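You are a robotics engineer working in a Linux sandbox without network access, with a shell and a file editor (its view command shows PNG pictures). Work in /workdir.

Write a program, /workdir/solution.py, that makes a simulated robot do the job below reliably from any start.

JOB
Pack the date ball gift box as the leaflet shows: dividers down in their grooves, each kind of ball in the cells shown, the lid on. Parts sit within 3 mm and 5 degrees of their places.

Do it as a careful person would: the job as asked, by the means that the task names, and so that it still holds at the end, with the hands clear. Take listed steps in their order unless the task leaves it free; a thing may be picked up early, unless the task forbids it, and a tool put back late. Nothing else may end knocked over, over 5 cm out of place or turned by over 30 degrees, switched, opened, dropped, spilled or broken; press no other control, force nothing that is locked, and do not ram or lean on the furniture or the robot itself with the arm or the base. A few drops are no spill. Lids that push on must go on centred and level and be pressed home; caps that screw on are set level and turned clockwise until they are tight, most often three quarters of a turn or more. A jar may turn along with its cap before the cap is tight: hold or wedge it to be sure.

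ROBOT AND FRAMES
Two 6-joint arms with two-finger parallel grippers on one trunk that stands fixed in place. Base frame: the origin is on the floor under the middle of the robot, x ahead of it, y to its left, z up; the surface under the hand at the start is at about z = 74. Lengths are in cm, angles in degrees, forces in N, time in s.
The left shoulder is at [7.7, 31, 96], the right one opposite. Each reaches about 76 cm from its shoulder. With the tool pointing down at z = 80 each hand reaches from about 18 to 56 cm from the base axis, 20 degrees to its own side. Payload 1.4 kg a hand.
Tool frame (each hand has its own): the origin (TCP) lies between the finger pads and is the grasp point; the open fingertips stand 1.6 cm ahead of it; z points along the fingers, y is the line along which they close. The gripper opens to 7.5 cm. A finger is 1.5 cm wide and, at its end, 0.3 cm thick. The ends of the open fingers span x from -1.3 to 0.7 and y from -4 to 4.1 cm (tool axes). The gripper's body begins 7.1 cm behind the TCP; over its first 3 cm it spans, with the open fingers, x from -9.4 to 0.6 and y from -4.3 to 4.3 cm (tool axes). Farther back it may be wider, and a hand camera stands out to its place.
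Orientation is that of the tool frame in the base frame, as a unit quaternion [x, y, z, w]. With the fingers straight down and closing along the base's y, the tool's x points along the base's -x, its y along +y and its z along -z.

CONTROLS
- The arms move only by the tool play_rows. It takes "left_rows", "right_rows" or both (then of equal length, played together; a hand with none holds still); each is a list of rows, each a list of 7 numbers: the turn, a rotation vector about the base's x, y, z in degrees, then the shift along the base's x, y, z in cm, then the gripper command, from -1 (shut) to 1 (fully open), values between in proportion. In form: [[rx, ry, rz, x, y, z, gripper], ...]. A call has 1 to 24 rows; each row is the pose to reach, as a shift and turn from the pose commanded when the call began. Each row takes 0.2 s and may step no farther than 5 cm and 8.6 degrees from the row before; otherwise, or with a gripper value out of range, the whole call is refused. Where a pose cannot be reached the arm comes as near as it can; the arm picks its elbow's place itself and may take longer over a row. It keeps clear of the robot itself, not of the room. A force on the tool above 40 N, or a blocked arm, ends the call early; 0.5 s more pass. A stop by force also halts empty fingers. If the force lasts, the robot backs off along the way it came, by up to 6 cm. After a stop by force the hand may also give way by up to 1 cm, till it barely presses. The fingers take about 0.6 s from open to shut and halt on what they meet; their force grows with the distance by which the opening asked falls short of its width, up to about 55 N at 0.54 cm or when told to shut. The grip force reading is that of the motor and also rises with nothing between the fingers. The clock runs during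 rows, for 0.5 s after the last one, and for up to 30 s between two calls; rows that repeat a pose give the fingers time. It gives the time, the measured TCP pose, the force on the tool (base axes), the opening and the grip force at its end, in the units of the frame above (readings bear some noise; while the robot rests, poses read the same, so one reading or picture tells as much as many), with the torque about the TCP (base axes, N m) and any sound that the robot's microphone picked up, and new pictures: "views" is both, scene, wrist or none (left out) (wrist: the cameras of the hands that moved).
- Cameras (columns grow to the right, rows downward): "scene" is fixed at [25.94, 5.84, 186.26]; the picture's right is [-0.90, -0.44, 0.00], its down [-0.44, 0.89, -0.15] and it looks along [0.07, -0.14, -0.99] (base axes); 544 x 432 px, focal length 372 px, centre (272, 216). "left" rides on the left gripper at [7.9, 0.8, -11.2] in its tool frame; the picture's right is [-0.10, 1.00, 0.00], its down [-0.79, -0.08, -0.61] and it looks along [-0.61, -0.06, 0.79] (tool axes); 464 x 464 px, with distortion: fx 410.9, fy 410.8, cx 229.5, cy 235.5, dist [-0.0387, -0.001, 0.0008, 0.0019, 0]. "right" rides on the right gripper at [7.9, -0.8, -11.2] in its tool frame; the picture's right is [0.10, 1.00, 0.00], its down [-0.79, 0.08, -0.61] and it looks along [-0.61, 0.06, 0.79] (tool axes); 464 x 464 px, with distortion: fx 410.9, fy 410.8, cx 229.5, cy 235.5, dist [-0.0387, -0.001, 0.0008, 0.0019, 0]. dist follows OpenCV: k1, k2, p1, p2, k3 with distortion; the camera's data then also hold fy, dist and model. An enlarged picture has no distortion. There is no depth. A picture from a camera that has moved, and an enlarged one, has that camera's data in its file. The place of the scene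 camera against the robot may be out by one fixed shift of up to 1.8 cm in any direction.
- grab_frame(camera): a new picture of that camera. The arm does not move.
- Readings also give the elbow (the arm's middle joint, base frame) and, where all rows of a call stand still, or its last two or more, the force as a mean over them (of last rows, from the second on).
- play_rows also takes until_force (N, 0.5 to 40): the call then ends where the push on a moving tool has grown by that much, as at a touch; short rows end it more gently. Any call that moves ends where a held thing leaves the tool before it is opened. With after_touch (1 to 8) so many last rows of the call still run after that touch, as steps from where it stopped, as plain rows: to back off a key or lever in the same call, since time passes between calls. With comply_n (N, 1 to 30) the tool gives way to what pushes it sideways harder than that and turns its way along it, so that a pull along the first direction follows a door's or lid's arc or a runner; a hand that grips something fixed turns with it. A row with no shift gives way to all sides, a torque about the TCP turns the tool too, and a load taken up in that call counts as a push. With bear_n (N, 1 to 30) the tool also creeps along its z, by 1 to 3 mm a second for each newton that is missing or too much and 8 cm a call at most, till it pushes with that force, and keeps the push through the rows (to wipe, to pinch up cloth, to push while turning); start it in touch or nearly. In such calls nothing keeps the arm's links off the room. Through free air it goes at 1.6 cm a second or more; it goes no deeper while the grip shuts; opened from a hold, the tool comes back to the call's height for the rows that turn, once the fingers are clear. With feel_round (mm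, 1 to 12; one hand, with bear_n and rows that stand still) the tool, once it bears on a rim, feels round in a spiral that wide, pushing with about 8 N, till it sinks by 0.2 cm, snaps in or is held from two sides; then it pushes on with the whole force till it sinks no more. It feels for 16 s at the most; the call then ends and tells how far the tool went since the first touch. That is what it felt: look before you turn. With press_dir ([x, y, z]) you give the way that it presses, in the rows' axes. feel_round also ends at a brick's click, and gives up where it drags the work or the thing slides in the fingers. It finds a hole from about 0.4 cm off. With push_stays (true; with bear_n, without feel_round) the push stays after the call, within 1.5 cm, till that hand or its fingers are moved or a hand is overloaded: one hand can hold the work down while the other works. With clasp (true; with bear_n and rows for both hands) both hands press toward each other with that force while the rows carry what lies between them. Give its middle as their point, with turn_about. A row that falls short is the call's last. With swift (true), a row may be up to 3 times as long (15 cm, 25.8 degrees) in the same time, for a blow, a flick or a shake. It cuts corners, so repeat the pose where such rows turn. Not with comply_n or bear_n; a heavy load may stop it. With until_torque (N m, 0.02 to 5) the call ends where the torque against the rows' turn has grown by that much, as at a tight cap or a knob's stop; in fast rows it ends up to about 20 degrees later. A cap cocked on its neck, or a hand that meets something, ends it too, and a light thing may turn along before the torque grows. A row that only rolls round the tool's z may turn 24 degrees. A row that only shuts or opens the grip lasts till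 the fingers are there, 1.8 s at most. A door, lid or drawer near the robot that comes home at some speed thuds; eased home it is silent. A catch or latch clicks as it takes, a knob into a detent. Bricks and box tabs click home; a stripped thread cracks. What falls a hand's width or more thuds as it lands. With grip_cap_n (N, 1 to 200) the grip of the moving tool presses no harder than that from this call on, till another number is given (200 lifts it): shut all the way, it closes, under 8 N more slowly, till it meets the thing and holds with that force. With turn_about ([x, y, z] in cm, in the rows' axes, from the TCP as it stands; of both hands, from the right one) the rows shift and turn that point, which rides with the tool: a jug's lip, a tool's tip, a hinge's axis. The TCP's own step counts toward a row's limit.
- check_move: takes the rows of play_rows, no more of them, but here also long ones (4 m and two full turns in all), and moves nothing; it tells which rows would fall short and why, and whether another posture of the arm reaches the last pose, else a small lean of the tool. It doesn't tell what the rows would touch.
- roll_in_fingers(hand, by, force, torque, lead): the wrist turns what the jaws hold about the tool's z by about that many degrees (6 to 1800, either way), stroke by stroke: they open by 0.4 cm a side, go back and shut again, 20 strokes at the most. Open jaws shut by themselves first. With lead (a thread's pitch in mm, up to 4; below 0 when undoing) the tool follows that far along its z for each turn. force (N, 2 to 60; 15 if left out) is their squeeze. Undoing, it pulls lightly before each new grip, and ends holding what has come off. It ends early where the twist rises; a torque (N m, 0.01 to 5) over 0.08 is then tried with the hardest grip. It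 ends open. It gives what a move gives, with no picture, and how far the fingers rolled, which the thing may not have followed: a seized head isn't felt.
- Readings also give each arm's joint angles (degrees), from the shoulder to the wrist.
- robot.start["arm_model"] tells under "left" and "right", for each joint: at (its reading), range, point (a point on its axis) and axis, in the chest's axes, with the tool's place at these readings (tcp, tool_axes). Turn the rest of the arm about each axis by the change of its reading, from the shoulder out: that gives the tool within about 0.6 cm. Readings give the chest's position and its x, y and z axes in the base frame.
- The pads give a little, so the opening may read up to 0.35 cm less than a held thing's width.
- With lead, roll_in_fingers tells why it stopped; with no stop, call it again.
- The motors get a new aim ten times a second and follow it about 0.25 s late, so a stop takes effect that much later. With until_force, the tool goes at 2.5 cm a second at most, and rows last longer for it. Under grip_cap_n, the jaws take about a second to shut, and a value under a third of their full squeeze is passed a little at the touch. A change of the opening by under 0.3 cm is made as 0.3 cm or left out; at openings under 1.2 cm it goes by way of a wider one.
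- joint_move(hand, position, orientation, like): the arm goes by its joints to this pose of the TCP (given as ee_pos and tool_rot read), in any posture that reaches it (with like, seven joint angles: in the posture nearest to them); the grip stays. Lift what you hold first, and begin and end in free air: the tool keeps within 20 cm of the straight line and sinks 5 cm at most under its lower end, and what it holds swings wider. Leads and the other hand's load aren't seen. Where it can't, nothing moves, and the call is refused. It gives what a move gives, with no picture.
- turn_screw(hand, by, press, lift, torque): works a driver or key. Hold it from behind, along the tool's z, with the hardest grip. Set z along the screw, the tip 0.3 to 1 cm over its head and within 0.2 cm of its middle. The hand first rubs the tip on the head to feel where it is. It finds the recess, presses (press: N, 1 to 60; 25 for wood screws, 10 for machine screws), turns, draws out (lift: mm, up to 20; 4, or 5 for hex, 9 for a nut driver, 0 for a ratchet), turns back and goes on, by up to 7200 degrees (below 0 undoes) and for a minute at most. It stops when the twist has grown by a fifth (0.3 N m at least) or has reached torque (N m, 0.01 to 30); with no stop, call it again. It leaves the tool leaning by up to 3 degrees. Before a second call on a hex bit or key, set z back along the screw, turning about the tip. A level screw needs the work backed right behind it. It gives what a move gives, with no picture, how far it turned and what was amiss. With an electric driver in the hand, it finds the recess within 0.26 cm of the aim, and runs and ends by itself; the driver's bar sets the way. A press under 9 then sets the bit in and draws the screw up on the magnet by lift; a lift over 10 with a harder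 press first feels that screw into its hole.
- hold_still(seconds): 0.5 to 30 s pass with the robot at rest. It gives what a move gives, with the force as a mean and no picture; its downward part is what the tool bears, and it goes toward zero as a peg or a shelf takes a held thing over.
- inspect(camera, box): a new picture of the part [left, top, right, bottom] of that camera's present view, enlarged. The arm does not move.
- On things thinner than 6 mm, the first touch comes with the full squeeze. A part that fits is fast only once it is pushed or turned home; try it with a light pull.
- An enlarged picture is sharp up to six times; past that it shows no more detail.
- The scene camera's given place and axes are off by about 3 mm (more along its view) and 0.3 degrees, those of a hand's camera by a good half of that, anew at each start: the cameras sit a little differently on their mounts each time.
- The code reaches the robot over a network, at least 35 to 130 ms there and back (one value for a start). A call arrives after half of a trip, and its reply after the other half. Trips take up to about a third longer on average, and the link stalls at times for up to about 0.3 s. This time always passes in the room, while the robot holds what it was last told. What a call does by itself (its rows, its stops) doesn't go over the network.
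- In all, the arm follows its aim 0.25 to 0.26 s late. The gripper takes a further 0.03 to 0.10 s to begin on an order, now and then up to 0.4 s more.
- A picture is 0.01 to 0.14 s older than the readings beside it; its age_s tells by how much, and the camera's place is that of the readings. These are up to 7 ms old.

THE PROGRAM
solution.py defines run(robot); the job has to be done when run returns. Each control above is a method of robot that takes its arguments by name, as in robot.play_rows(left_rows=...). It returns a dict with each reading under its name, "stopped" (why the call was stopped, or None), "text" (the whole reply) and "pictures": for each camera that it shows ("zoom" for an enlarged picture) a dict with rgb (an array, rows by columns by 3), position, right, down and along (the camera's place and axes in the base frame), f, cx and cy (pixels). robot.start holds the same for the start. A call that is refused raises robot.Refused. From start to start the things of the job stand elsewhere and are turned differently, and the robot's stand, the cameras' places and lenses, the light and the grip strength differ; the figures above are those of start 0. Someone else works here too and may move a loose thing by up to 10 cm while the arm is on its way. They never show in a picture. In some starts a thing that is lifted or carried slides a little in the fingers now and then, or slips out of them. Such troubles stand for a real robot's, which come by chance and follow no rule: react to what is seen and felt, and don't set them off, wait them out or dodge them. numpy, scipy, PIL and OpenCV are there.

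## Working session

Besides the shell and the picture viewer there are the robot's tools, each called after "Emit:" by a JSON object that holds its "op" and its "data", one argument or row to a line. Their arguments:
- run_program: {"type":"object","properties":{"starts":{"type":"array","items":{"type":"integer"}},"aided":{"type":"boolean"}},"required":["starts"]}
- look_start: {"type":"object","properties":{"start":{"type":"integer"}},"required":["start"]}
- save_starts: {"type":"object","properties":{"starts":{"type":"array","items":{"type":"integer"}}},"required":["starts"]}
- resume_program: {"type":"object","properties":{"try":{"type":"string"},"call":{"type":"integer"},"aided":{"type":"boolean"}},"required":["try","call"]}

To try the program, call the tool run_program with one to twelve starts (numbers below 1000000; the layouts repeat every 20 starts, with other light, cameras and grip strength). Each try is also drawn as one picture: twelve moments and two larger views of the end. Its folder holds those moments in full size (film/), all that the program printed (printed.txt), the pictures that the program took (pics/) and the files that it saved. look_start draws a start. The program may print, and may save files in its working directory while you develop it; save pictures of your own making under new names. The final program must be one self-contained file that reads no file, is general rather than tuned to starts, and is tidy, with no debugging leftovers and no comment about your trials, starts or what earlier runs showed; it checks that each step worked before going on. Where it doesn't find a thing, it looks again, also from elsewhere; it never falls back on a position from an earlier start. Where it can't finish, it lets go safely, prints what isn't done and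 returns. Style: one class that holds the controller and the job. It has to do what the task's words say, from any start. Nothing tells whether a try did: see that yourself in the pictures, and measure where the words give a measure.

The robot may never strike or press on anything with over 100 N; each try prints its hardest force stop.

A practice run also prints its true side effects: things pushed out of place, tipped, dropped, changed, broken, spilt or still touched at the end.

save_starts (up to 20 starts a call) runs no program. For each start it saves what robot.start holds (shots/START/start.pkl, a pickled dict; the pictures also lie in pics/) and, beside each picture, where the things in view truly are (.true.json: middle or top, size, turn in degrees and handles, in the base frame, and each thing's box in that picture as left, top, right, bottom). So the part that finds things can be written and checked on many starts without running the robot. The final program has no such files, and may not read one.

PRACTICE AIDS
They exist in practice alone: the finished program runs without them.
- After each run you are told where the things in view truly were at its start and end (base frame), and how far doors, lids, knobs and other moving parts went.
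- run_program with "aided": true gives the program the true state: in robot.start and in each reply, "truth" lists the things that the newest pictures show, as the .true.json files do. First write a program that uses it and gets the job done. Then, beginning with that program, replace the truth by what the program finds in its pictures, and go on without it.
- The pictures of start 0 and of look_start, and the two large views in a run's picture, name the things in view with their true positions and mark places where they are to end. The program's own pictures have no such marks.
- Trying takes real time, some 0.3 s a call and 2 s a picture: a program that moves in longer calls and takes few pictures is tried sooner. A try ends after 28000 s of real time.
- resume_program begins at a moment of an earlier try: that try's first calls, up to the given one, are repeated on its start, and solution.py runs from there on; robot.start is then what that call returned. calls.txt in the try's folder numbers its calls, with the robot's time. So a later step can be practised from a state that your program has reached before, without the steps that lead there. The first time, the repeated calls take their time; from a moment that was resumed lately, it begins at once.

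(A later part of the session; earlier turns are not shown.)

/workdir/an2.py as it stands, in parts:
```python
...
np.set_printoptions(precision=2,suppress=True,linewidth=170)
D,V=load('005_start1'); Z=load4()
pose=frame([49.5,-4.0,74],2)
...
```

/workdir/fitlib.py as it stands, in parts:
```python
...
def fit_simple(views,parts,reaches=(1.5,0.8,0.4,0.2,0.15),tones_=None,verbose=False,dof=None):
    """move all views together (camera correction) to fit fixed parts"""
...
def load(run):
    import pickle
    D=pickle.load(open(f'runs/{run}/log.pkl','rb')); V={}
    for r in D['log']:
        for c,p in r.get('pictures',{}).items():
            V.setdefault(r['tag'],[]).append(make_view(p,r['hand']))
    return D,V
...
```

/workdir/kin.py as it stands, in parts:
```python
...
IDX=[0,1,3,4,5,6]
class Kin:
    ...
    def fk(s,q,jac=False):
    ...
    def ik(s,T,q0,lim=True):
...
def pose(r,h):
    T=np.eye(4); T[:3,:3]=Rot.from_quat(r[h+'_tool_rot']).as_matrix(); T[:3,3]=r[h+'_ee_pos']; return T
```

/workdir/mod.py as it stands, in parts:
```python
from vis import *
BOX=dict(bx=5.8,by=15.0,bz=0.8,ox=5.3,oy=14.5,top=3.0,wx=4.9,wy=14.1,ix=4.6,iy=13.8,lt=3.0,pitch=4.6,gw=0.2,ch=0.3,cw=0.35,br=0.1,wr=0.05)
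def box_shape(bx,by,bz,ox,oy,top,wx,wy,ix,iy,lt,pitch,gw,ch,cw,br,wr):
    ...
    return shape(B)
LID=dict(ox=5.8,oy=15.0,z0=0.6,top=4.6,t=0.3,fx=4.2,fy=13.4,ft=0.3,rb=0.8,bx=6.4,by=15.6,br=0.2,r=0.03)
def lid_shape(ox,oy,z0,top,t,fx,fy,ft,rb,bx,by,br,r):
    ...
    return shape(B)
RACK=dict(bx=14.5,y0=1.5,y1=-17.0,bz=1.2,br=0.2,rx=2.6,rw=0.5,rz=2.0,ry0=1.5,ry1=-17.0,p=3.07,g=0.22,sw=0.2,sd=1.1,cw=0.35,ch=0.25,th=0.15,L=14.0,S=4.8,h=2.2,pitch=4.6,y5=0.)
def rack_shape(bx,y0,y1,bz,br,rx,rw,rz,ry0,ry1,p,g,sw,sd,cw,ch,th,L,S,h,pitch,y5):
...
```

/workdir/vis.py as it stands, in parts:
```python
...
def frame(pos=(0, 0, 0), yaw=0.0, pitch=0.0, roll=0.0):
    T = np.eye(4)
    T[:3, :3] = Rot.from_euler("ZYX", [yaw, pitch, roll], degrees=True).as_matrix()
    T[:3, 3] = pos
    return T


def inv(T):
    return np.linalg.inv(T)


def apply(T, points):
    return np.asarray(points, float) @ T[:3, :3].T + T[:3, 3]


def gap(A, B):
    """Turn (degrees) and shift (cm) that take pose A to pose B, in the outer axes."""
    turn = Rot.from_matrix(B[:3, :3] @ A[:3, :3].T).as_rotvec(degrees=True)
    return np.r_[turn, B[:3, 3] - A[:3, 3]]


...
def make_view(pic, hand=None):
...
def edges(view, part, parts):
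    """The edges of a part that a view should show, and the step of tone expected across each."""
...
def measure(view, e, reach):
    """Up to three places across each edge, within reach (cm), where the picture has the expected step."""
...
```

```bash
cd /workdir; python3 - <<'EOF'
s=open('mod.py').read()
s=s.replace("gw=0.2,ch=0.3,cw=0.35,br=0.1","gw=0.21,ch=0.25,cw=0.31,br=0.1")
s=s.replace("LID=dict(ox=5.8,oy=15.0,z0=0.6,top=4.6,t=0.3,fx=4.2,fy=13.4,ft=0.3,rb=0.8,bx=6.4,by=15.6,br=0.2,r=0.03)","LID=dict(ox=5.7,oy=14.9,z0=0.8,top=4.8,t=0.3,fx=4.2,fy=13.4,ft=0.3,rb=0.8,bx=6.3,by=15.5,br=0.3,r=0.03)")
s=s.replace("bx=14.5,y0=1.5,y1=-17.0,bz=1.2,br=0.2,rx=2.6,rw=0.5,rz=2.0,ry0=1.5,ry1=-17.0,p=3.07,g=0.22,sw=0.2,sd=1.1,cw=0.35","bx=14.85,y0=1.65,y1=-17.1,bz=1.2,br=0.3,rx=2.8,rw=0.6,rz=1.9,ry0=1.5,ry1=-17.0,p=3.09,g=0.3,sw=0.21,sd=1.13,cw=0.31")
open('mod.py','w').write(s)
EOF
cat > an3.py <<'EOF'
from fitlib import *
from kin import *
import warnings; warnings.simplefilter('ignore')
np.set_printoptions(precision=2,suppress=True,linewidth=170)
for run in ['006_start2','006_start3','006_start7','006_start0']:
    D,V=load(run);st=D['start'];print(run)
    tr=st['truth'];b=tr[0];dv=np.array([t['centre'] for t in tr if 'divider' in t['name']])
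    box=Bag(shape=box_shape(**BOX),pose=frame(b['centre'][:2]+[74],b['yaw']+90))
    rack=Bag(shape=rack_shape(**RACK),pose=frame([*dv[0,:2],74],np.degrees(np.arctan2(dv[-1,0]-dv[0,0],dv[0,1]-dv[-1,1]))))
    last=None
    for r in D['log']:
        h=r['hand']
        if h not in r.get('pictures',{}) or 'ball' in r['tag'] or r['tag']=='scene': continue
        K=Kin(st,h);v=make_view(r['pictures'][h]);part=rack if 'rack' in r['tag'] else box
        if r['tag'][0] in 'pn': v.pose=last@v.pose; res=fit_simple([v],[part],(0.8,0.5,0.4,0.3,0.2,0.15))
        else:
            best=None
            for dx in(0,-1.5,1.5):
              for dy in(0,-1.5,1.5):
                v.pose=frame([dx,dy,0])@v.given
                res=fit_simple([v],[part],(2,1.5,0.8,0.4,0.2,0.15))
                if best is None or res[0]/max(res[1],100)>best[0]: best=(res[0]/max(res[1],100),v.pose,res)
                if best[0]>0.7:break
              if best[0]>0.7:break
            v.pose=best[1];res=best[2]
        last=v.pose@inv(v.given)
        T=pose(r,h);q=np.array(r[h+'_joint angles'])[IDX];q=K.ik(T,q,False)[0]
        print(f"{r['tag']:6s}",res[0],res[1],'q',q.round(0),'tcp',gap(T,last@T),'dq',K.ik(last@T,q,False)[0]-q)
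EOF
python3 an3.py
```

```text
006_start2
boxL1  220 393 q [ 35.  -4. 128.  28.  79. -18.] tcp [-0.99 -2.7  -1.27 -0.06 -0.81  0.42] dq [ 1.73 -1.52  1.26 -2.51  0.89  0.04]
boxL2  366 452 q [ 55.  -2. 116.  45. 104.  32.] tcp [-1.33 -2.43 -1.16 -0.31 -0.74  0.15] dq [ 1.98 -1.29  1.55 -2.65  1.48  0.28]
boxL3  245 280 q [ 33.  16.  90.  63.  80. -46.] tcp [-0.63 -3.07 -1.35 -0.13 -0.85  0.1 ] dq [ 1.81 -1.99  2.58 -3.54  1.24  0.19]
rack1  495 632 q [  3.   9. 103.  59.  90.   3.] tcp [-1.93  0.09  3.03 -0.03 -0.29 -0.23] dq [ 0.67  0.16  0.35 -0.32  1.52 -2.63]
rack2  494 639 q [ 19.   8. 106.  58. 108.  68.] tcp [-1.98  0.46  2.93 -0.2  -0.32 -0.14] dq [ 0.44  0.03  0.35 -0.19  1.35 -2.85]
rack3  481 588 q [-12.  11. 103.  59.  71. -71.] tcp [-2.3  -0.34  3.13  0.18  0.22 -0.23] dq [ 1.52 -0.07  0.54 -0.66  1.98 -1.96]
box3   244 303 q [ 34.  11. 102.  51.  78. -35.] tcp [-2.08 -1.59  2.42  0.4  -0.01 -0.21] dq [ 0.84  0.81 -0.59  0.08  2.08 -2.28]
box2   436 504 q [ 68.   8. 108.  51. 117.  64.] tcp [-2.64 -1.14  2.18  0.45 -0.25 -0.09] dq [ 0.04  1.01 -0.79  0.44  1.55 -2.87]
box1   364 549 q [50. 24. 77. 72. 98. 50.] tcp [-2.07 -0.96  2.88  0.21 -0.21 -0.21] dq [ 0.54  0.88 -0.81  0.5   1.75 -2.62]
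near   145 278 q [38. 31. 95. 45. 97. 38.] tcp [-3.16 -0.48  2.02  0.15  0.   -0.17] dq [ 1.1   1.76 -2.4   2.07  2.6  -1.31]
006_start3
boxL1  352 462 q [ 42.  17. 105.  29.  83. -11.] tcp [ 2.41  1.96  0.34  0.14  1.01 -0.69] dq [-1.04  1.62 -1.46  3.01  0.13 -0.86]
boxL2  386 500 q [ 56.  21.  89.  49. 104.  34.] tcp [ 2.85  1.24  0.28  0.38  1.01 -0.68] dq [-1.03  1.53 -1.09  2.39  0.29 -0.92]
boxL3  194 307 q [ 39.  41.  52.  75.  81. -40.] tcp [ 1.92  1.73  0.01 -0.09  0.39 -0.55] dq [-0.16  2.42 -3.02  3.18  0.36 -0.22]
rack1  533 640 q [-19.   8. 104.  59.  87. -19.] tcp [ 1.76  0.77 -0.13 -0.01  0.04 -0.02] dq [-0.7   1.16 -1.3   1.46 -1.48 -0.36]
rack2  527 686 q [ -4.  -1. 117.  51. 104.  44.] tcp [ 1.22  1.01  0.03 -0.13  0.06 -0.08] dq [-0.6   0.71 -0.64  0.94 -1.25 -0.37]
rack3  487 631 q [-33.  19.  93.  68.  71. -93.] tcp [ 1.49  0.39 -0.08  0.17  0.41  0.03] dq [ 0.2   0.85 -1.13  1.32 -1.05  0.29]
box3   242 306 q [ 16.  13.  99.  56.  73. -53.] tcp [ 0.46  1.62 -0.41 -0.07 -0.33  0.03] dq [-0.91  0.99 -1.38  1.94 -0.94 -0.34]
box2   455 521 q [ 49.  -5. 122.  42. 112.  45.] tcp [-0.52  1.71 -0.11  0.05 -0.52 -0.14] dq [-1.36  0.5  -0.54  1.23 -1.31 -0.91]
box1   403 595 q [34. 18. 85. 68. 96. 34.] tcp [-0.13  1.64 -0.19 -0.05 -0.28  0.09] dq [-0.7   0.95 -1.43  1.88 -0.87 -0.39]
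near   202 299 q [23. 30. 97. 44. 94. 23.] tcp [ 0.16  1.62 -0.22 -0.08 -0.25  0.09] dq [-0.62  0.82 -1.48  2.07 -0.82 -0.27]
p0     201 299 q [23. 30. 96. 44. 94. 23.] tcp [ 0.25  1.65 -0.16 -0.07 -0.23  0.06] dq [-0.64  0.89 -1.51  2.02 -0.93 -0.34]
p0     204 304 q [23. 30. 96. 44. 94. 23.] tcp [ 0.24  1.67 -0.2  -0.09 -0.23  0.08] dq [-0.63  0.84 -1.49  2.08 -0.93 -0.29]
p0     197 300 q [23. 30. 96. 44. 95. 23.] tcp [ 0.31  1.66 -0.29 -0.05 -0.33  0.06] dq [-0.81  0.82 -1.39  1.96 -1.   -0.37]
p0     197 296 q [23. 30. 96. 44. 95. 23.] tcp [ 0.33  1.67 -0.47 -0.04 -0.41  0.05] dq [-0.94  0.78 -1.32  1.94 -1.01 -0.32]
p1     196 295 q [23. 30. 97. 44. 94. 23.] tcp [ 0.29  1.66 -0.37 -0.05 -0.35  0.03] dq [-0.84  0.85 -1.37  1.93 -0.96 -0.32]
p1     193 300 q [23. 30. 97. 44. 94. 23.] tcp [ 0.16  1.77 -0.27 -0.1  -0.29  0.01] dq [-0.69  0.94 -1.47  2.08 -0.88 -0.29]
p1     204 303 q [23. 30. 97. 44. 94. 23.] tcp [ 0.3   1.69 -0.26 -0.08 -0.25  0.05] dq [-0.69  0.89 -1.48  2.02 -0.97 -0.29]
p1     196 302 q [23. 30. 97. 44. 94. 23.] tcp [ 0.28  1.69 -0.2  -0.09 -0.21  0.04] dq [-0.62  0.9  -1.48  2.02 -0.95 -0.28]
p2     208 305 q [23. 30. 96. 44. 94. 23.] tcp [ 0.27  1.62 -0.31 -0.06 -0.27  0.06] dq [-0.71  0.84 -1.43  1.97 -0.92 -0.27]
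p2     208 305 q [23. 30. 96. 44. 94. 23.] tcp [ 0.27  1.69 -0.24 -0.09 -0.22  0.07] dq [-0.64  0.88 -1.51  2.07 -0.94 -0.26]
p2     197 294 q [23. 30. 96. 44. 94. 23.] tcp [ 0.32  1.62 -0.3  -0.05 -0.29  0.07] dq [-0.76  0.83 -1.44  1.97 -0.97 -0.32]
p2     200 302 q [23. 30. 96. 44. 95. 23.] tcp [ 0.26  1.74 -0.29 -0.08 -0.3   0.04] dq [-0.75  0.88 -1.45  2.05 -0.96 -0.32]
p3     201 307 q [23. 30. 96. 44. 94. 23.] tcp [ 0.26  1.68 -0.44 -0.05 -0.35  0.08] dq [-0.84  0.84 -1.47  2.07 -0.93 -0.27]
p3     199 307 q [23. 30. 97. 44. 94. 23.] tcp [ 0.24  1.71 -0.32 -0.1  -0.27  0.06] dq [-0.7   0.86 -1.44  2.06 -0.92 -0.24]
p3     204 305 q [23. 30. 97. 44. 94. 23.] tcp [ 0.27  1.69 -0.28 -0.08 -0.26  0.05] dq [-0.69  0.86 -1.44  2.01 -0.95 -0.27]
p3     188 294 q [23. 30. 96. 44. 94. 23.] tcp [ 0.3   1.66 -0.29 -0.05 -0.3   0.07] dq [-0.77  0.85 -1.48  2.03 -0.97 -0.33]
p4     187 290 q [23. 30. 96. 44. 95. 23.] tcp [ 0.17  1.62 -0.32 -0.06 -0.34  0.07] dq [-0.76  0.81 -1.41  2.02 -0.83 -0.31]
p4     182 289 q [23. 30. 96. 44. 95. 23.] tcp [ 0.17  1.62 -0.22 -0.07 -0.27  0.06] dq [-0.66  0.85 -1.47  2.02 -0.83 -0.32]
p4     198 297 q [23. 30. 96. 44. 95. 23.] tcp [ 0.38  1.72 -0.26 -0.09 -0.21  0.05] dq [-0.68  0.88 -1.46  2.01 -1.06 -0.26]
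p4     195 300 q [23. 30. 96. 44. 94. 23.] tcp [ 0.41  1.74 -0.37 -0.07 -0.31  0.07] dq [-0.83  0.84 -1.44  2.03 -1.1  -0.3 ]
p5     194 299 q [23. 30. 96. 44. 94. 23.] tcp [ 0.27  1.68 -0.33 -0.07 -0.3   0.07] dq [-0.76  0.83 -1.44  2.04 -0.94 -0.29]
p5     200 299 q [23. 30. 96. 44. 94. 23.] tcp [ 0.4   1.66 -0.47 -0.02 -0.34  0.06] dq [-0.88  0.85 -1.43  1.95 -1.05 -0.26]
p5     196 300 q [23. 30. 96. 44. 94. 23.] tcp [ 0.28  1.66 -0.33 -0.03 -0.31  0.05] dq [-0.79  0.91 -1.49  1.99 -0.95 -0.33]
p5     197 300 q [23. 30. 96. 44. 94. 23.] tcp [ 0.34  1.67 -0.38 -0.01 -0.35  0.05] dq [-0.88  0.88 -1.47  1.98 -1.01 -0.35]
006_start7
boxL1  249 392 q [ 34.  -5. 130.  28.  79. -19.] tcp [ 1.06  0.28 -1.78 -0.34  0.06 -0.25] dq [ 0.49  0.32 -0.03  0.8   0.05 -1.5 ]
boxL2  375 493 q [ 54.  -4. 118.  44. 103.  31.] tcp [ 1.32  1.32 -2.1  -0.36  0.63 -0.29] dq [-0.53 -0.08  0.41  0.99 -1.21 -2.41]
boxL3  228 318 q [ 32.  15.  91.  64.  80. -47.] tcp [-0.58  1.3  -2.1   0.02  0.04 -0.18] dq [-0.65  0.91 -0.81  1.21 -1.63 -2.55]
rack1  538 656 q [ -1.   7. 105.  59.  89.  -1.] tcp [ 0.5   3.9  -1.74 -0.22 -0.17 -0.15] dq [-0.67  3.16 -3.09  3.83 -0.3   1.12]
rack2  524 674 q [ 16.   5. 110.  56. 107.  64.] tcp [-0.67  3.21 -1.62 -0.16 -0.53 -0.36] dq [-0.97  2.6  -2.26  3.14 -0.11  0.7 ]
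rack3  512 677 q [-16.  10. 104.  61.  71. -75.] tcp [ 0.75  4.02 -1.54 -0.11  0.47 -0.17] dq [ 0.93  2.99 -3.34  3.61  0.54  2.57]
box3   292 398 q [ 35.  11. 102.  51.  78. -33.] tcp [-2.58  3.7  -2.15 -0.08 -1.26 -0.46] dq [-1.62  2.44 -2.33  4.29  0.21  0.52]
box2   250 514 q [ 68.  10. 106.  51. 117.  65.] tcp [-2.55  0.01 -1.37 -0.16 -1.86 -0.53] dq [-0.42 -1.16  2.44  1.49  1.12  0.85]
box1   324 582 q [51. 25. 76. 73. 98. 51.] tcp [-3.42  3.3  -2.02  0.39 -1.1   0.06] dq [-1.68  3.51 -5.11  6.39 -0.32  0.36]
near   87 326 q [39. 31. 95. 46. 97. 39.] tcp [-3.62 12.29 -1.81  1.24 -0.71  0.91] dq [ -3.75  12.01 -20.68  20.5   -4.65  -1.72]
p0     233 341 q [39. 31. 95. 46. 97. 39.] tcp [-2.73  3.29 -2.16  0.01 -1.26 -0.26] dq [-1.45  2.37 -3.03  5.03  0.15  0.71]
p0     233 345 q [39. 31. 95. 46. 97. 39.] tcp [-2.79  3.17 -1.98 -0.07 -1.16 -0.23] dq [-1.22  2.3  -3.    5.02  0.26  0.74]
p0     234 345 q [40. 31. 95. 46. 97. 39.] tcp [-2.74  3.28 -2.22  0.05 -1.29 -0.27] dq [-1.52  2.39 -3.04  5.02  0.14  0.7 ]
p0     231 341 q [39. 31. 95. 46. 97. 39.] tcp [-2.73  3.22 -2.29  0.06 -1.29 -0.23] dq [-1.53  2.34 -3.04  5.02  0.2   0.75]
p1     235 341 q [39. 31. 95. 46. 97. 39.] tcp [-2.76  3.24 -2.17 -0.   -1.23 -0.27] dq [-1.39  2.38 -3.02  4.99  0.21  0.76]
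p1     235 340 q [39. 31. 95. 46. 97. 38.] tcp [-2.81  3.22 -2.11 -0.03 -1.22 -0.26] dq [-1.34  2.35 -2.97  4.97  0.27  0.75]
p1     232 340 q [39. 31. 95. 46. 97. 38.] tcp [-2.69  3.17 -2.17  0.03 -1.25 -0.23] dq [-1.46  2.3  -2.97  4.92  0.19  0.7 ]
p1     231 340 q [39. 31. 95. 46. 97. 38.] tcp [-2.65  3.19 -2.18  0.02 -1.23 -0.23] dq [-1.45  2.29 -2.97  4.91  0.16  0.73]
p2     224 340 q [39. 31. 95. 46. 97. 38.] tcp [-2.83  3.14 -2.19  0.03 -1.25 -0.22] dq [-1.4   2.34 -3.04  5.02  0.32  0.76]
p2     226 340 q [39. 31. 95. 46. 97. 38.] tcp [-2.83  3.21 -2.12 -0.02 -1.24 -0.25] dq [-1.36  2.35 -3.    5.01  0.28  0.74]
p2     228 340 q [39. 31. 95. 46. 97. 39.] tcp [-2.79  3.25 -2.15 -0.   -1.24 -0.23] dq [-1.41  2.36 -3.05  5.06  0.21  0.72]
p2     228 340 q [39. 31. 95. 46. 97. 38.] tcp [-2.74  3.08 -2.08 -0.02 -1.17 -0.2 ] dq [-1.28  2.27 -2.99  4.94  0.3   0.78]
p3     222 337 q [39. 31. 95. 46. 97. 38.] tcp [-2.79  3.14 -2.09 -0.04 -1.19 -0.2 ] dq [-1.3   2.28 -2.94  4.95  0.28  0.77]
p3     225 337 q [39. 31. 95. 47. 97. 38.] tcp [-2.73  3.26 -2.09 -0.04 -1.2  -0.21] dq [-1.37  2.34 -3.    5.    0.16  0.71]
p3     220 337 q [39. 31. 95. 46. 97. 38.] tcp [-2.71  3.22 -2.12  0.01 -1.18 -0.19] dq [-1.37  2.39 -3.14  5.05  0.18  0.74]
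p3     223 337 q [39. 31. 95. 46. 97. 38.] tcp [-2.76  3.16 -2.09 -0.05 -1.17 -0.2 ] dq [-1.28  2.3  -3.    4.98  0.26  0.79]
p4     227 337 q [39. 31. 95. 46. 97. 38.] tcp [-2.83  3.05 -2.1   0.   -1.21 -0.21] dq [-1.31  2.3  -2.98  4.93  0.38  0.76]
p4     220 337 q [39. 31. 95. 46. 97. 38.] tcp [-2.82  3.15 -2.11 -0.02 -1.25 -0.23] dq [-1.38  2.3  -2.92  4.94  0.31  0.71]
p4     227 340 q [39. 31. 95. 46. 97. 38.] tcp [-2.71  3.29 -2.19  0.01 -1.25 -0.21] dq [-1.48  2.34 -3.03  5.03  0.13  0.71]
p4     227 341 q [39. 31. 96. 46. 96. 38.] tcp [-2.7   3.3  -2.22  0.01 -1.23 -0.2 ] dq [-1.48  2.35 -3.05  5.05  0.12  0.74]
p5     227 341 q [39. 31. 96. 46. 96. 39.] tcp [-2.79  3.22 -2.19  0.03 -1.21 -0.19] dq [-1.41  2.39 -3.15  5.1   0.25  0.77]
p5     226 341 q [39. 31. 96. 46. 96. 39.] tcp [-2.83  3.23 -2.23  0.03 -1.23 -0.2 ] dq [-1.42  2.4  -3.14  5.11  0.26  0.79]
p5     227 341 q [39. 31. 95. 46. 96. 38.] tcp [-2.77  3.23 -2.16  0.04 -1.24 -0.2 ] dq [-1.47  2.38 -3.1   5.05  0.21  0.68]
p5     224 341 q [39. 31. 95. 46. 96. 38.] tcp [-2.71  3.24 -2.17  0.05 -1.28 -0.22] dq [-1.54  2.34 -2.98  4.94  0.15  0.62]
006_start0
boxL1  303 385 q [49. 24. 95. 32. 87. -5.] tcp [-0.56 -0.82  2.32 -0.35 -0.12  0.11] dq [ 0.85 -1.15  1.73 -1.65  1.8   2.63]
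boxL2  369 468 q [ 61.  32.  72.  56. 106.  38.] tcp [-0.97 -1.03  2.23 -0.37 -0.41  0.04] dq [ 0.99 -0.47  0.86 -0.88  1.52  2.99]
rack1  469 629 q [-26.  14.  95.  62.  86. -25.] tcp [-0.89  0.75 -1.1   0.14  0.06 -0.25] dq [ 0.69  0.56 -0.09 -0.27  1.39  1.6 ]
rack2  486 644 q [-13.   3. 114.  48. 101.  35.] tcp [-1.03  0.12 -1.18  0.18 -0.29 -0.11] dq [ 0.17  0.59 -0.32 -0.15  1.35  1.05]
rack3  475 588 q [-37.  28.  79.  75.  70. -98.] tcp [-0.91  1.48 -0.38  0.04  0.57 -0.3 ] dq [ 1.41 -0.27  1.   -0.73  1.54  1.95]
box3   283 378 q [  7.  11. 102.  58.  72. -61.] tcp [-1.67  0.31 -0.73  0.06  0.1  -0.17] dq [ 1.    0.52 -0.34 -0.11  1.85  1.54]
box2   442 529 q [ 42. -15. 131.  40. 109.  37.] tcp [-0.88 -0.99 -1.03  0.6  -0.24  0.08] dq [-0.33  0.69 -0.49 -0.32  1.49  0.12]
box1   412 590 q [27. 10. 96. 65. 95. 27.] tcp [-1.67 -0.76 -0.64  0.41 -0.05 -0.08] dq [ 0.53  0.83 -0.83  0.17  2.    0.86]
near   93 291 q [ 15.  25. 105.  40.  93.  15.] tcp [ 2.01 -6.3   2.53  0.38 -1.24 -1.36] dq [ -2.23  -3.65   9.33 -12.47  -1.5   -4.53]
```

```bash
cd /workdir; cat > an4.py <<'EOF'
from fitlib import *
from kin import *
np.set_printoptions(precision=2,suppress=True,linewidth=170)
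for run in ['006_start3','006_start7']:
    D,V=load(run);st=D['start'];K=Kin(st,'right');prev=None;out={}
    for r in D['log']:
        if r['tag'][0:1] in ('p','n'):
            q=np.array(r['right_joint angles'])[IDX];F,J=K.fk(q,True);e=gap(F,pose(r,'right'))
            W=np.array([1/.05]*3+[1/.012]*3)
            q=q+np.linalg.lstsq(np.vstack([J*W[:,None],np.eye(6)/.03]),np.r_[e*W,np.zeros(6)],rcond=None)[0]
            if 'amp' in r:
                j=int(r['tag'][1]);out.setdefault((j,r['amp']>0),[]).append((r['amp'],(q-prev)[j],np.abs(np.delete(q-prev,j)).max()))
            prev=q
    for k,o in out.items():
        o=np.array(o);print(k,o[0,0],'step',o[:,1],'others',o[:,2].max().round(2))
EOF
python3 an4.py
```

```text
(0, np.True_) 0.2 step [ 0.07 -0.04  0.02  0.16 -0.09  0.1  -0.07  0.09 -0.06] others 0.22
(0, np.False_) -0.2 step [ 0.13 -0.08 -0.06  0.08 -0.01  0.06 -0.03 -0.02 -0.08] others 0.12
(1, np.True_) 0.6 step [ 0.07  0.01 -0.04  0.06  0.01  0.05  0.09 -0.01  0.01] others 0.38
(1, np.False_) -0.6 step [ 0.08  0.   -0.02  0.04 -0.05  0.04  0.02 -0.01 -0.09] others 0.19
(2, np.True_) 0.4 step [ 0.11  0.02 -0.02  0.27 -0.47  0.05 -0.    0.03 -0.02] others 0.33
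(2, np.False_) -0.4 step [-0.15 -0.11 -0.   -0.39  0.09  0.21  0.56 -0.19  0.01] others 0.34
(3, np.True_) 0.6 step [ 0.45 -0.33  0.41 -0.35  0.17  0.38 -0.11 -0.09 -0.33] others 0.09
(3, np.False_) -0.6 step [ 0.04 -0.24 -0.1  -0.02 -0.01 -0.05  0.55 -0.37 -0.19] others 0.26
(4, np.True_) 0.7 step [ 0.01  0.2  -0.    0.1   0.18 -0.09  0.1  -0.11  0.09] others 0.2
(4, np.False_) -0.7 step [ 0.01 -0.26  0.07 -0.19  0.1  -0.1   0.11 -0.1  -0.14] others 0.19
(5, np.True_) 0.4 step [ 0.09  0.    0.08  0.01 -0.03  0.23 -0.01 -0.09  0.09] others 0.18
(5, np.False_) -0.4 step [ 0.03 -0.12 -0.09 -0.01 -0.    0.01  0.07 -0.14  0.09] others 0.16
(0, np.True_) 0.2 step [ 0.2  -0.14 -0.02  0.1   0.08  0.01 -0.   -0.01  0.08] others 0.17
(0, np.False_) -0.2 step [ 0.12  0.01 -0.02  0.03  0.1  -0.02 -0.1  -0.08 -0.08] others 0.11
(1, np.True_) 0.6 step [-0.   -0.01 -0.05  0.06 -0.    0.01  0.14 -0.04  0.02] others 0.2
(1, np.False_) -0.6 step [ 0.03 -0.01 -0.01 -0.02  0.01 -0.02  0.02  0.04 -0.02] others 0.13
(2, np.True_) 0.4 step [ 0.01  0.29  0.18 -0.1  -0.09 -0.    0.1  -0.01 -0.13] others 0.2
(2, np.False_) -0.4 step [ 0.02 -0.   -0.01 -0.01 -0.07 -0.29  0.29 -0.22  0.3 ] others 0.19
(3, np.True_) 0.6 step [-0.06  0.28  0.49 -0.08 -0.02 -0.24 -0.23  0.3   0.46] others 0.19
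(3, np.False_) -0.6 step [ 0.03 -0.04 -0.25  0.09 -0.2  -0.01  0.   -0.16 -0.13] others 0.22
(4, np.True_) 0.7 step [ 0.08  0.01  0.01 -0.01  0.03  0.18 -0.02 -0.09 -0.07] others 0.19
(4, np.False_) -0.7 step [ 0.08 -0.01 -0.39  0.02 -0.03 -0.18 -0.08  0.01 -0.12] others 0.13
(5, np.True_) 0.4 step [ 0.02  0.1   0.2  -0.07 -0.03  0.11 -0.09  0.   -0.02] others 0.18
(5, np.False_) -0.4 step [-0.03 -0.28 -0.12  0.31 -0.11  0.   -0.18  0.09  0.11] others 0.13
```

```bash
cd /workdir; df -h . | tail -1; cat > an5.py <<'EOF'
from fitlib import *
from kin import *
import json,pickle
np.set_printoptions(precision=3,suppress=True,linewidth=170)
D,V=load('005_start1')
box=Bag(shape=box_shape(**BOX),pose=frame([32.6,-3.3,74],-3))
for t in ['box1','box2','box3','box4']:
    vs=V[t]; fit_simple(vs[1:],[box],(3,2,1.5,0.8,0.4,0.3,0.2,0.15)); v=vs[0]; v.pose=vs[1].pose
    e=edges(v,box,[box]);m=measure(v,e,0.15);r=np.where(np.isnan(m),1e3,m); r=r[np.arange(len(r)),np.abs(r).argmin(1)];k=np.abs(r)<1.5
    print(t,'base px offset',np.linalg.lstsq(e.normal[k],r[k],rcond=None)[0])
st=pickle.load(open('shots/0/start.pkl','rb'));K={h:Kin(st,h) for h in('left','right')}
def ok(h,p,yaw,tilt):
    s=1 if h=='right' else -1
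    az=np.degrees(np.arctan2(p[1]+30*s,p[0]-6))
    if yaw is None: yaw=az
    q,e=K[h].ik(frame(p,yaw,180-tilt),[s*az,30,80,50,90,s*(az-yaw)])
    return e<0.01 and (q>K[h].rng[:,0]+4).all() and (q<K[h].rng[:,1]-4).all() and q[2]>20
def mint(h,p,yaw,dz=(0,6)):
    for t in range(0,46,5):
        if all(ok(h,np.array(p)+[0,0,z],yaw,t) for z in dz): return t
    return 99
for s in range(20):
    T=json.load(open(f'shots/{s}/pics/000_scene.true.json'))['things']
    b=T[0];B=frame(b['centre'][:2]+[74],b['yaw']+90);y=b['yaw']+90
    balls=[t['centre'] for t in T if 'ball' in t['name']]
    print(s,'long',mint('right',apply(B,[0,-2.3,3.6]),y+90),'short',[mint('right',apply(B,[-2.3,4.6*k,3.6]),y) for k in(2,1,0)],
      'lid',[mint(h,apply(B,[17,0,7]),None) for h in('left','right')],
      'cellsL',[mint('left',apply(B,[2.3,2.3*k,3.8]),y-45) for k in(1,-1,-3,-5)],'cellsR',[mint('right',apply(B,[2.3,2.3*k,3.8]),y+45) for k in(1,-1,-3)],
      'ballL',max(mint('left',np.array(p)+[0,0,1],None) for p in balls),'ballR',sorted(mint('right',np.array(p)+[0,0,1],None) for p in balls)[:3])
EOF
time python3 an5.py
```

```text
/dev/vda        252G  1.7G   80G   2% /
box1 base px offset [-0.042  0.023]
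box2 base px offset [0.104 0.019]
box3 base px offset [-0.013  0.063]
box4 base px offset [ 0.086 -0.205]
0 long 0 short [0, 0, 0] lid [99, 25] cellsL [25, 35, 40, 99] cellsR [0, 0, 0] ballL 15 ballR [15, 20, 25]
1 long 0 short [0, 0, 0] lid [25, 10] cellsL [0, 0, 5, 15] cellsR [0, 0, 0] ballL 0 ballR [15, 30, 40]
2 long 0 short [5, 0, 0] lid [30, 25] cellsL [0, 0, 5, 15] cellsR [0, 0, 0] ballL 0 ballR [45, 45, 99]
3 long 0 short [0, 0, 0] lid [99, 30] cellsL [15, 25, 30, 40] cellsR [0, 0, 0] ballL 5 ballR [25, 40, 40]
4 long 0 short [0, 0, 0] lid [45, 25] cellsL [15, 25, 30, 40] cellsR [0, 0, 0] ballL 10 ballR [35, 35, 45]
5 long 0 short [0, 0, 0] lid [35, 25] cellsL [5, 10, 20, 30] cellsR [0, 0, 0] ballL 0 ballR [30, 45, 99]
6 long 0 short [30, 10, 0] lid [30, 35] cellsL [0, 0, 5, 10] cellsR [15, 5, 0] ballL 5 ballR [99, 99, 99]
7 long 0 short [5, 0, 0] lid [25, 30] cellsL [0, 0, 5, 15] cellsR [5, 0, 0] ballL 5 ballR [40, 45, 99]
8 long 0 short [0, 0, 0] lid [25, 10] cellsL [0, 0, 5, 15] cellsR [0, 0, 0] ballL 0 ballR [30, 40, 45]
9 long 0 short [0, 0, 0] lid [35, 5] cellsL [5, 10, 20, 30] cellsR [0, 0, 0] ballL 0 ballR [15, 25, 30]
10 long 0 short [0, 0, 0] lid [30, 5] cellsL [5, 10, 20, 35] cellsR [0, 0, 0] ballL 0 ballR [15, 25, 25]
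11 long 0 short [0, 0, 0] lid [30, 15] cellsL [0, 5, 15, 25] cellsR [0, 0, 0] ballL 5 ballR [30, 35, 40]
12 long 0 short [0, 0, 0] lid [30, 10] cellsL [0, 10, 20, 25] cellsR [0, 0, 0] ballL 0 ballR [10, 15, 20]
13 long 0 short [10, 0, 0] lid [35, 35] cellsL [5, 10, 20, 25] cellsR [5, 0, 0] ballL 10 ballR [40, 99, 99]
14 long 0 short [0, 0, 0] lid [25, 30] cellsL [0, 0, 10, 15] cellsR [0, 0, 0] ballL 0 ballR [45, 99, 99]
15 long 0 short [0, 0, 0] lid [35, 10] cellsL [5, 15, 25, 35] cellsR [0, 0, 0] ballL 0 ballR [15, 20, 25]
16 long 0 short [0, 0, 0] lid [99, 30] cellsL [30, 40, 45, 99] cellsR [0, 0, 0] ballL 5 ballR [25, 25, 35]
17 long 0 short [0, 0, 0] lid [99, 15] cellsL [15, 25, 30, 40] cellsR [0, 0, 0] ballL 0 ballR [20, 35, 35]
18 long 0 short [0, 0, 0] lid [45, 10] cellsL [15, 25, 35, 45] cellsR [0, 0, 0] ballL 0 ballR [5, 10, 15]
19 long 0 short [5, 0, 0] lid [5, 25] cellsL [0, 0, 0, 0] cellsR [5, 0, 0] ballL 0 ballR [99, 99, 99]
real	0m21.324s
user	0m21.163s
sys	0m0.268s
```

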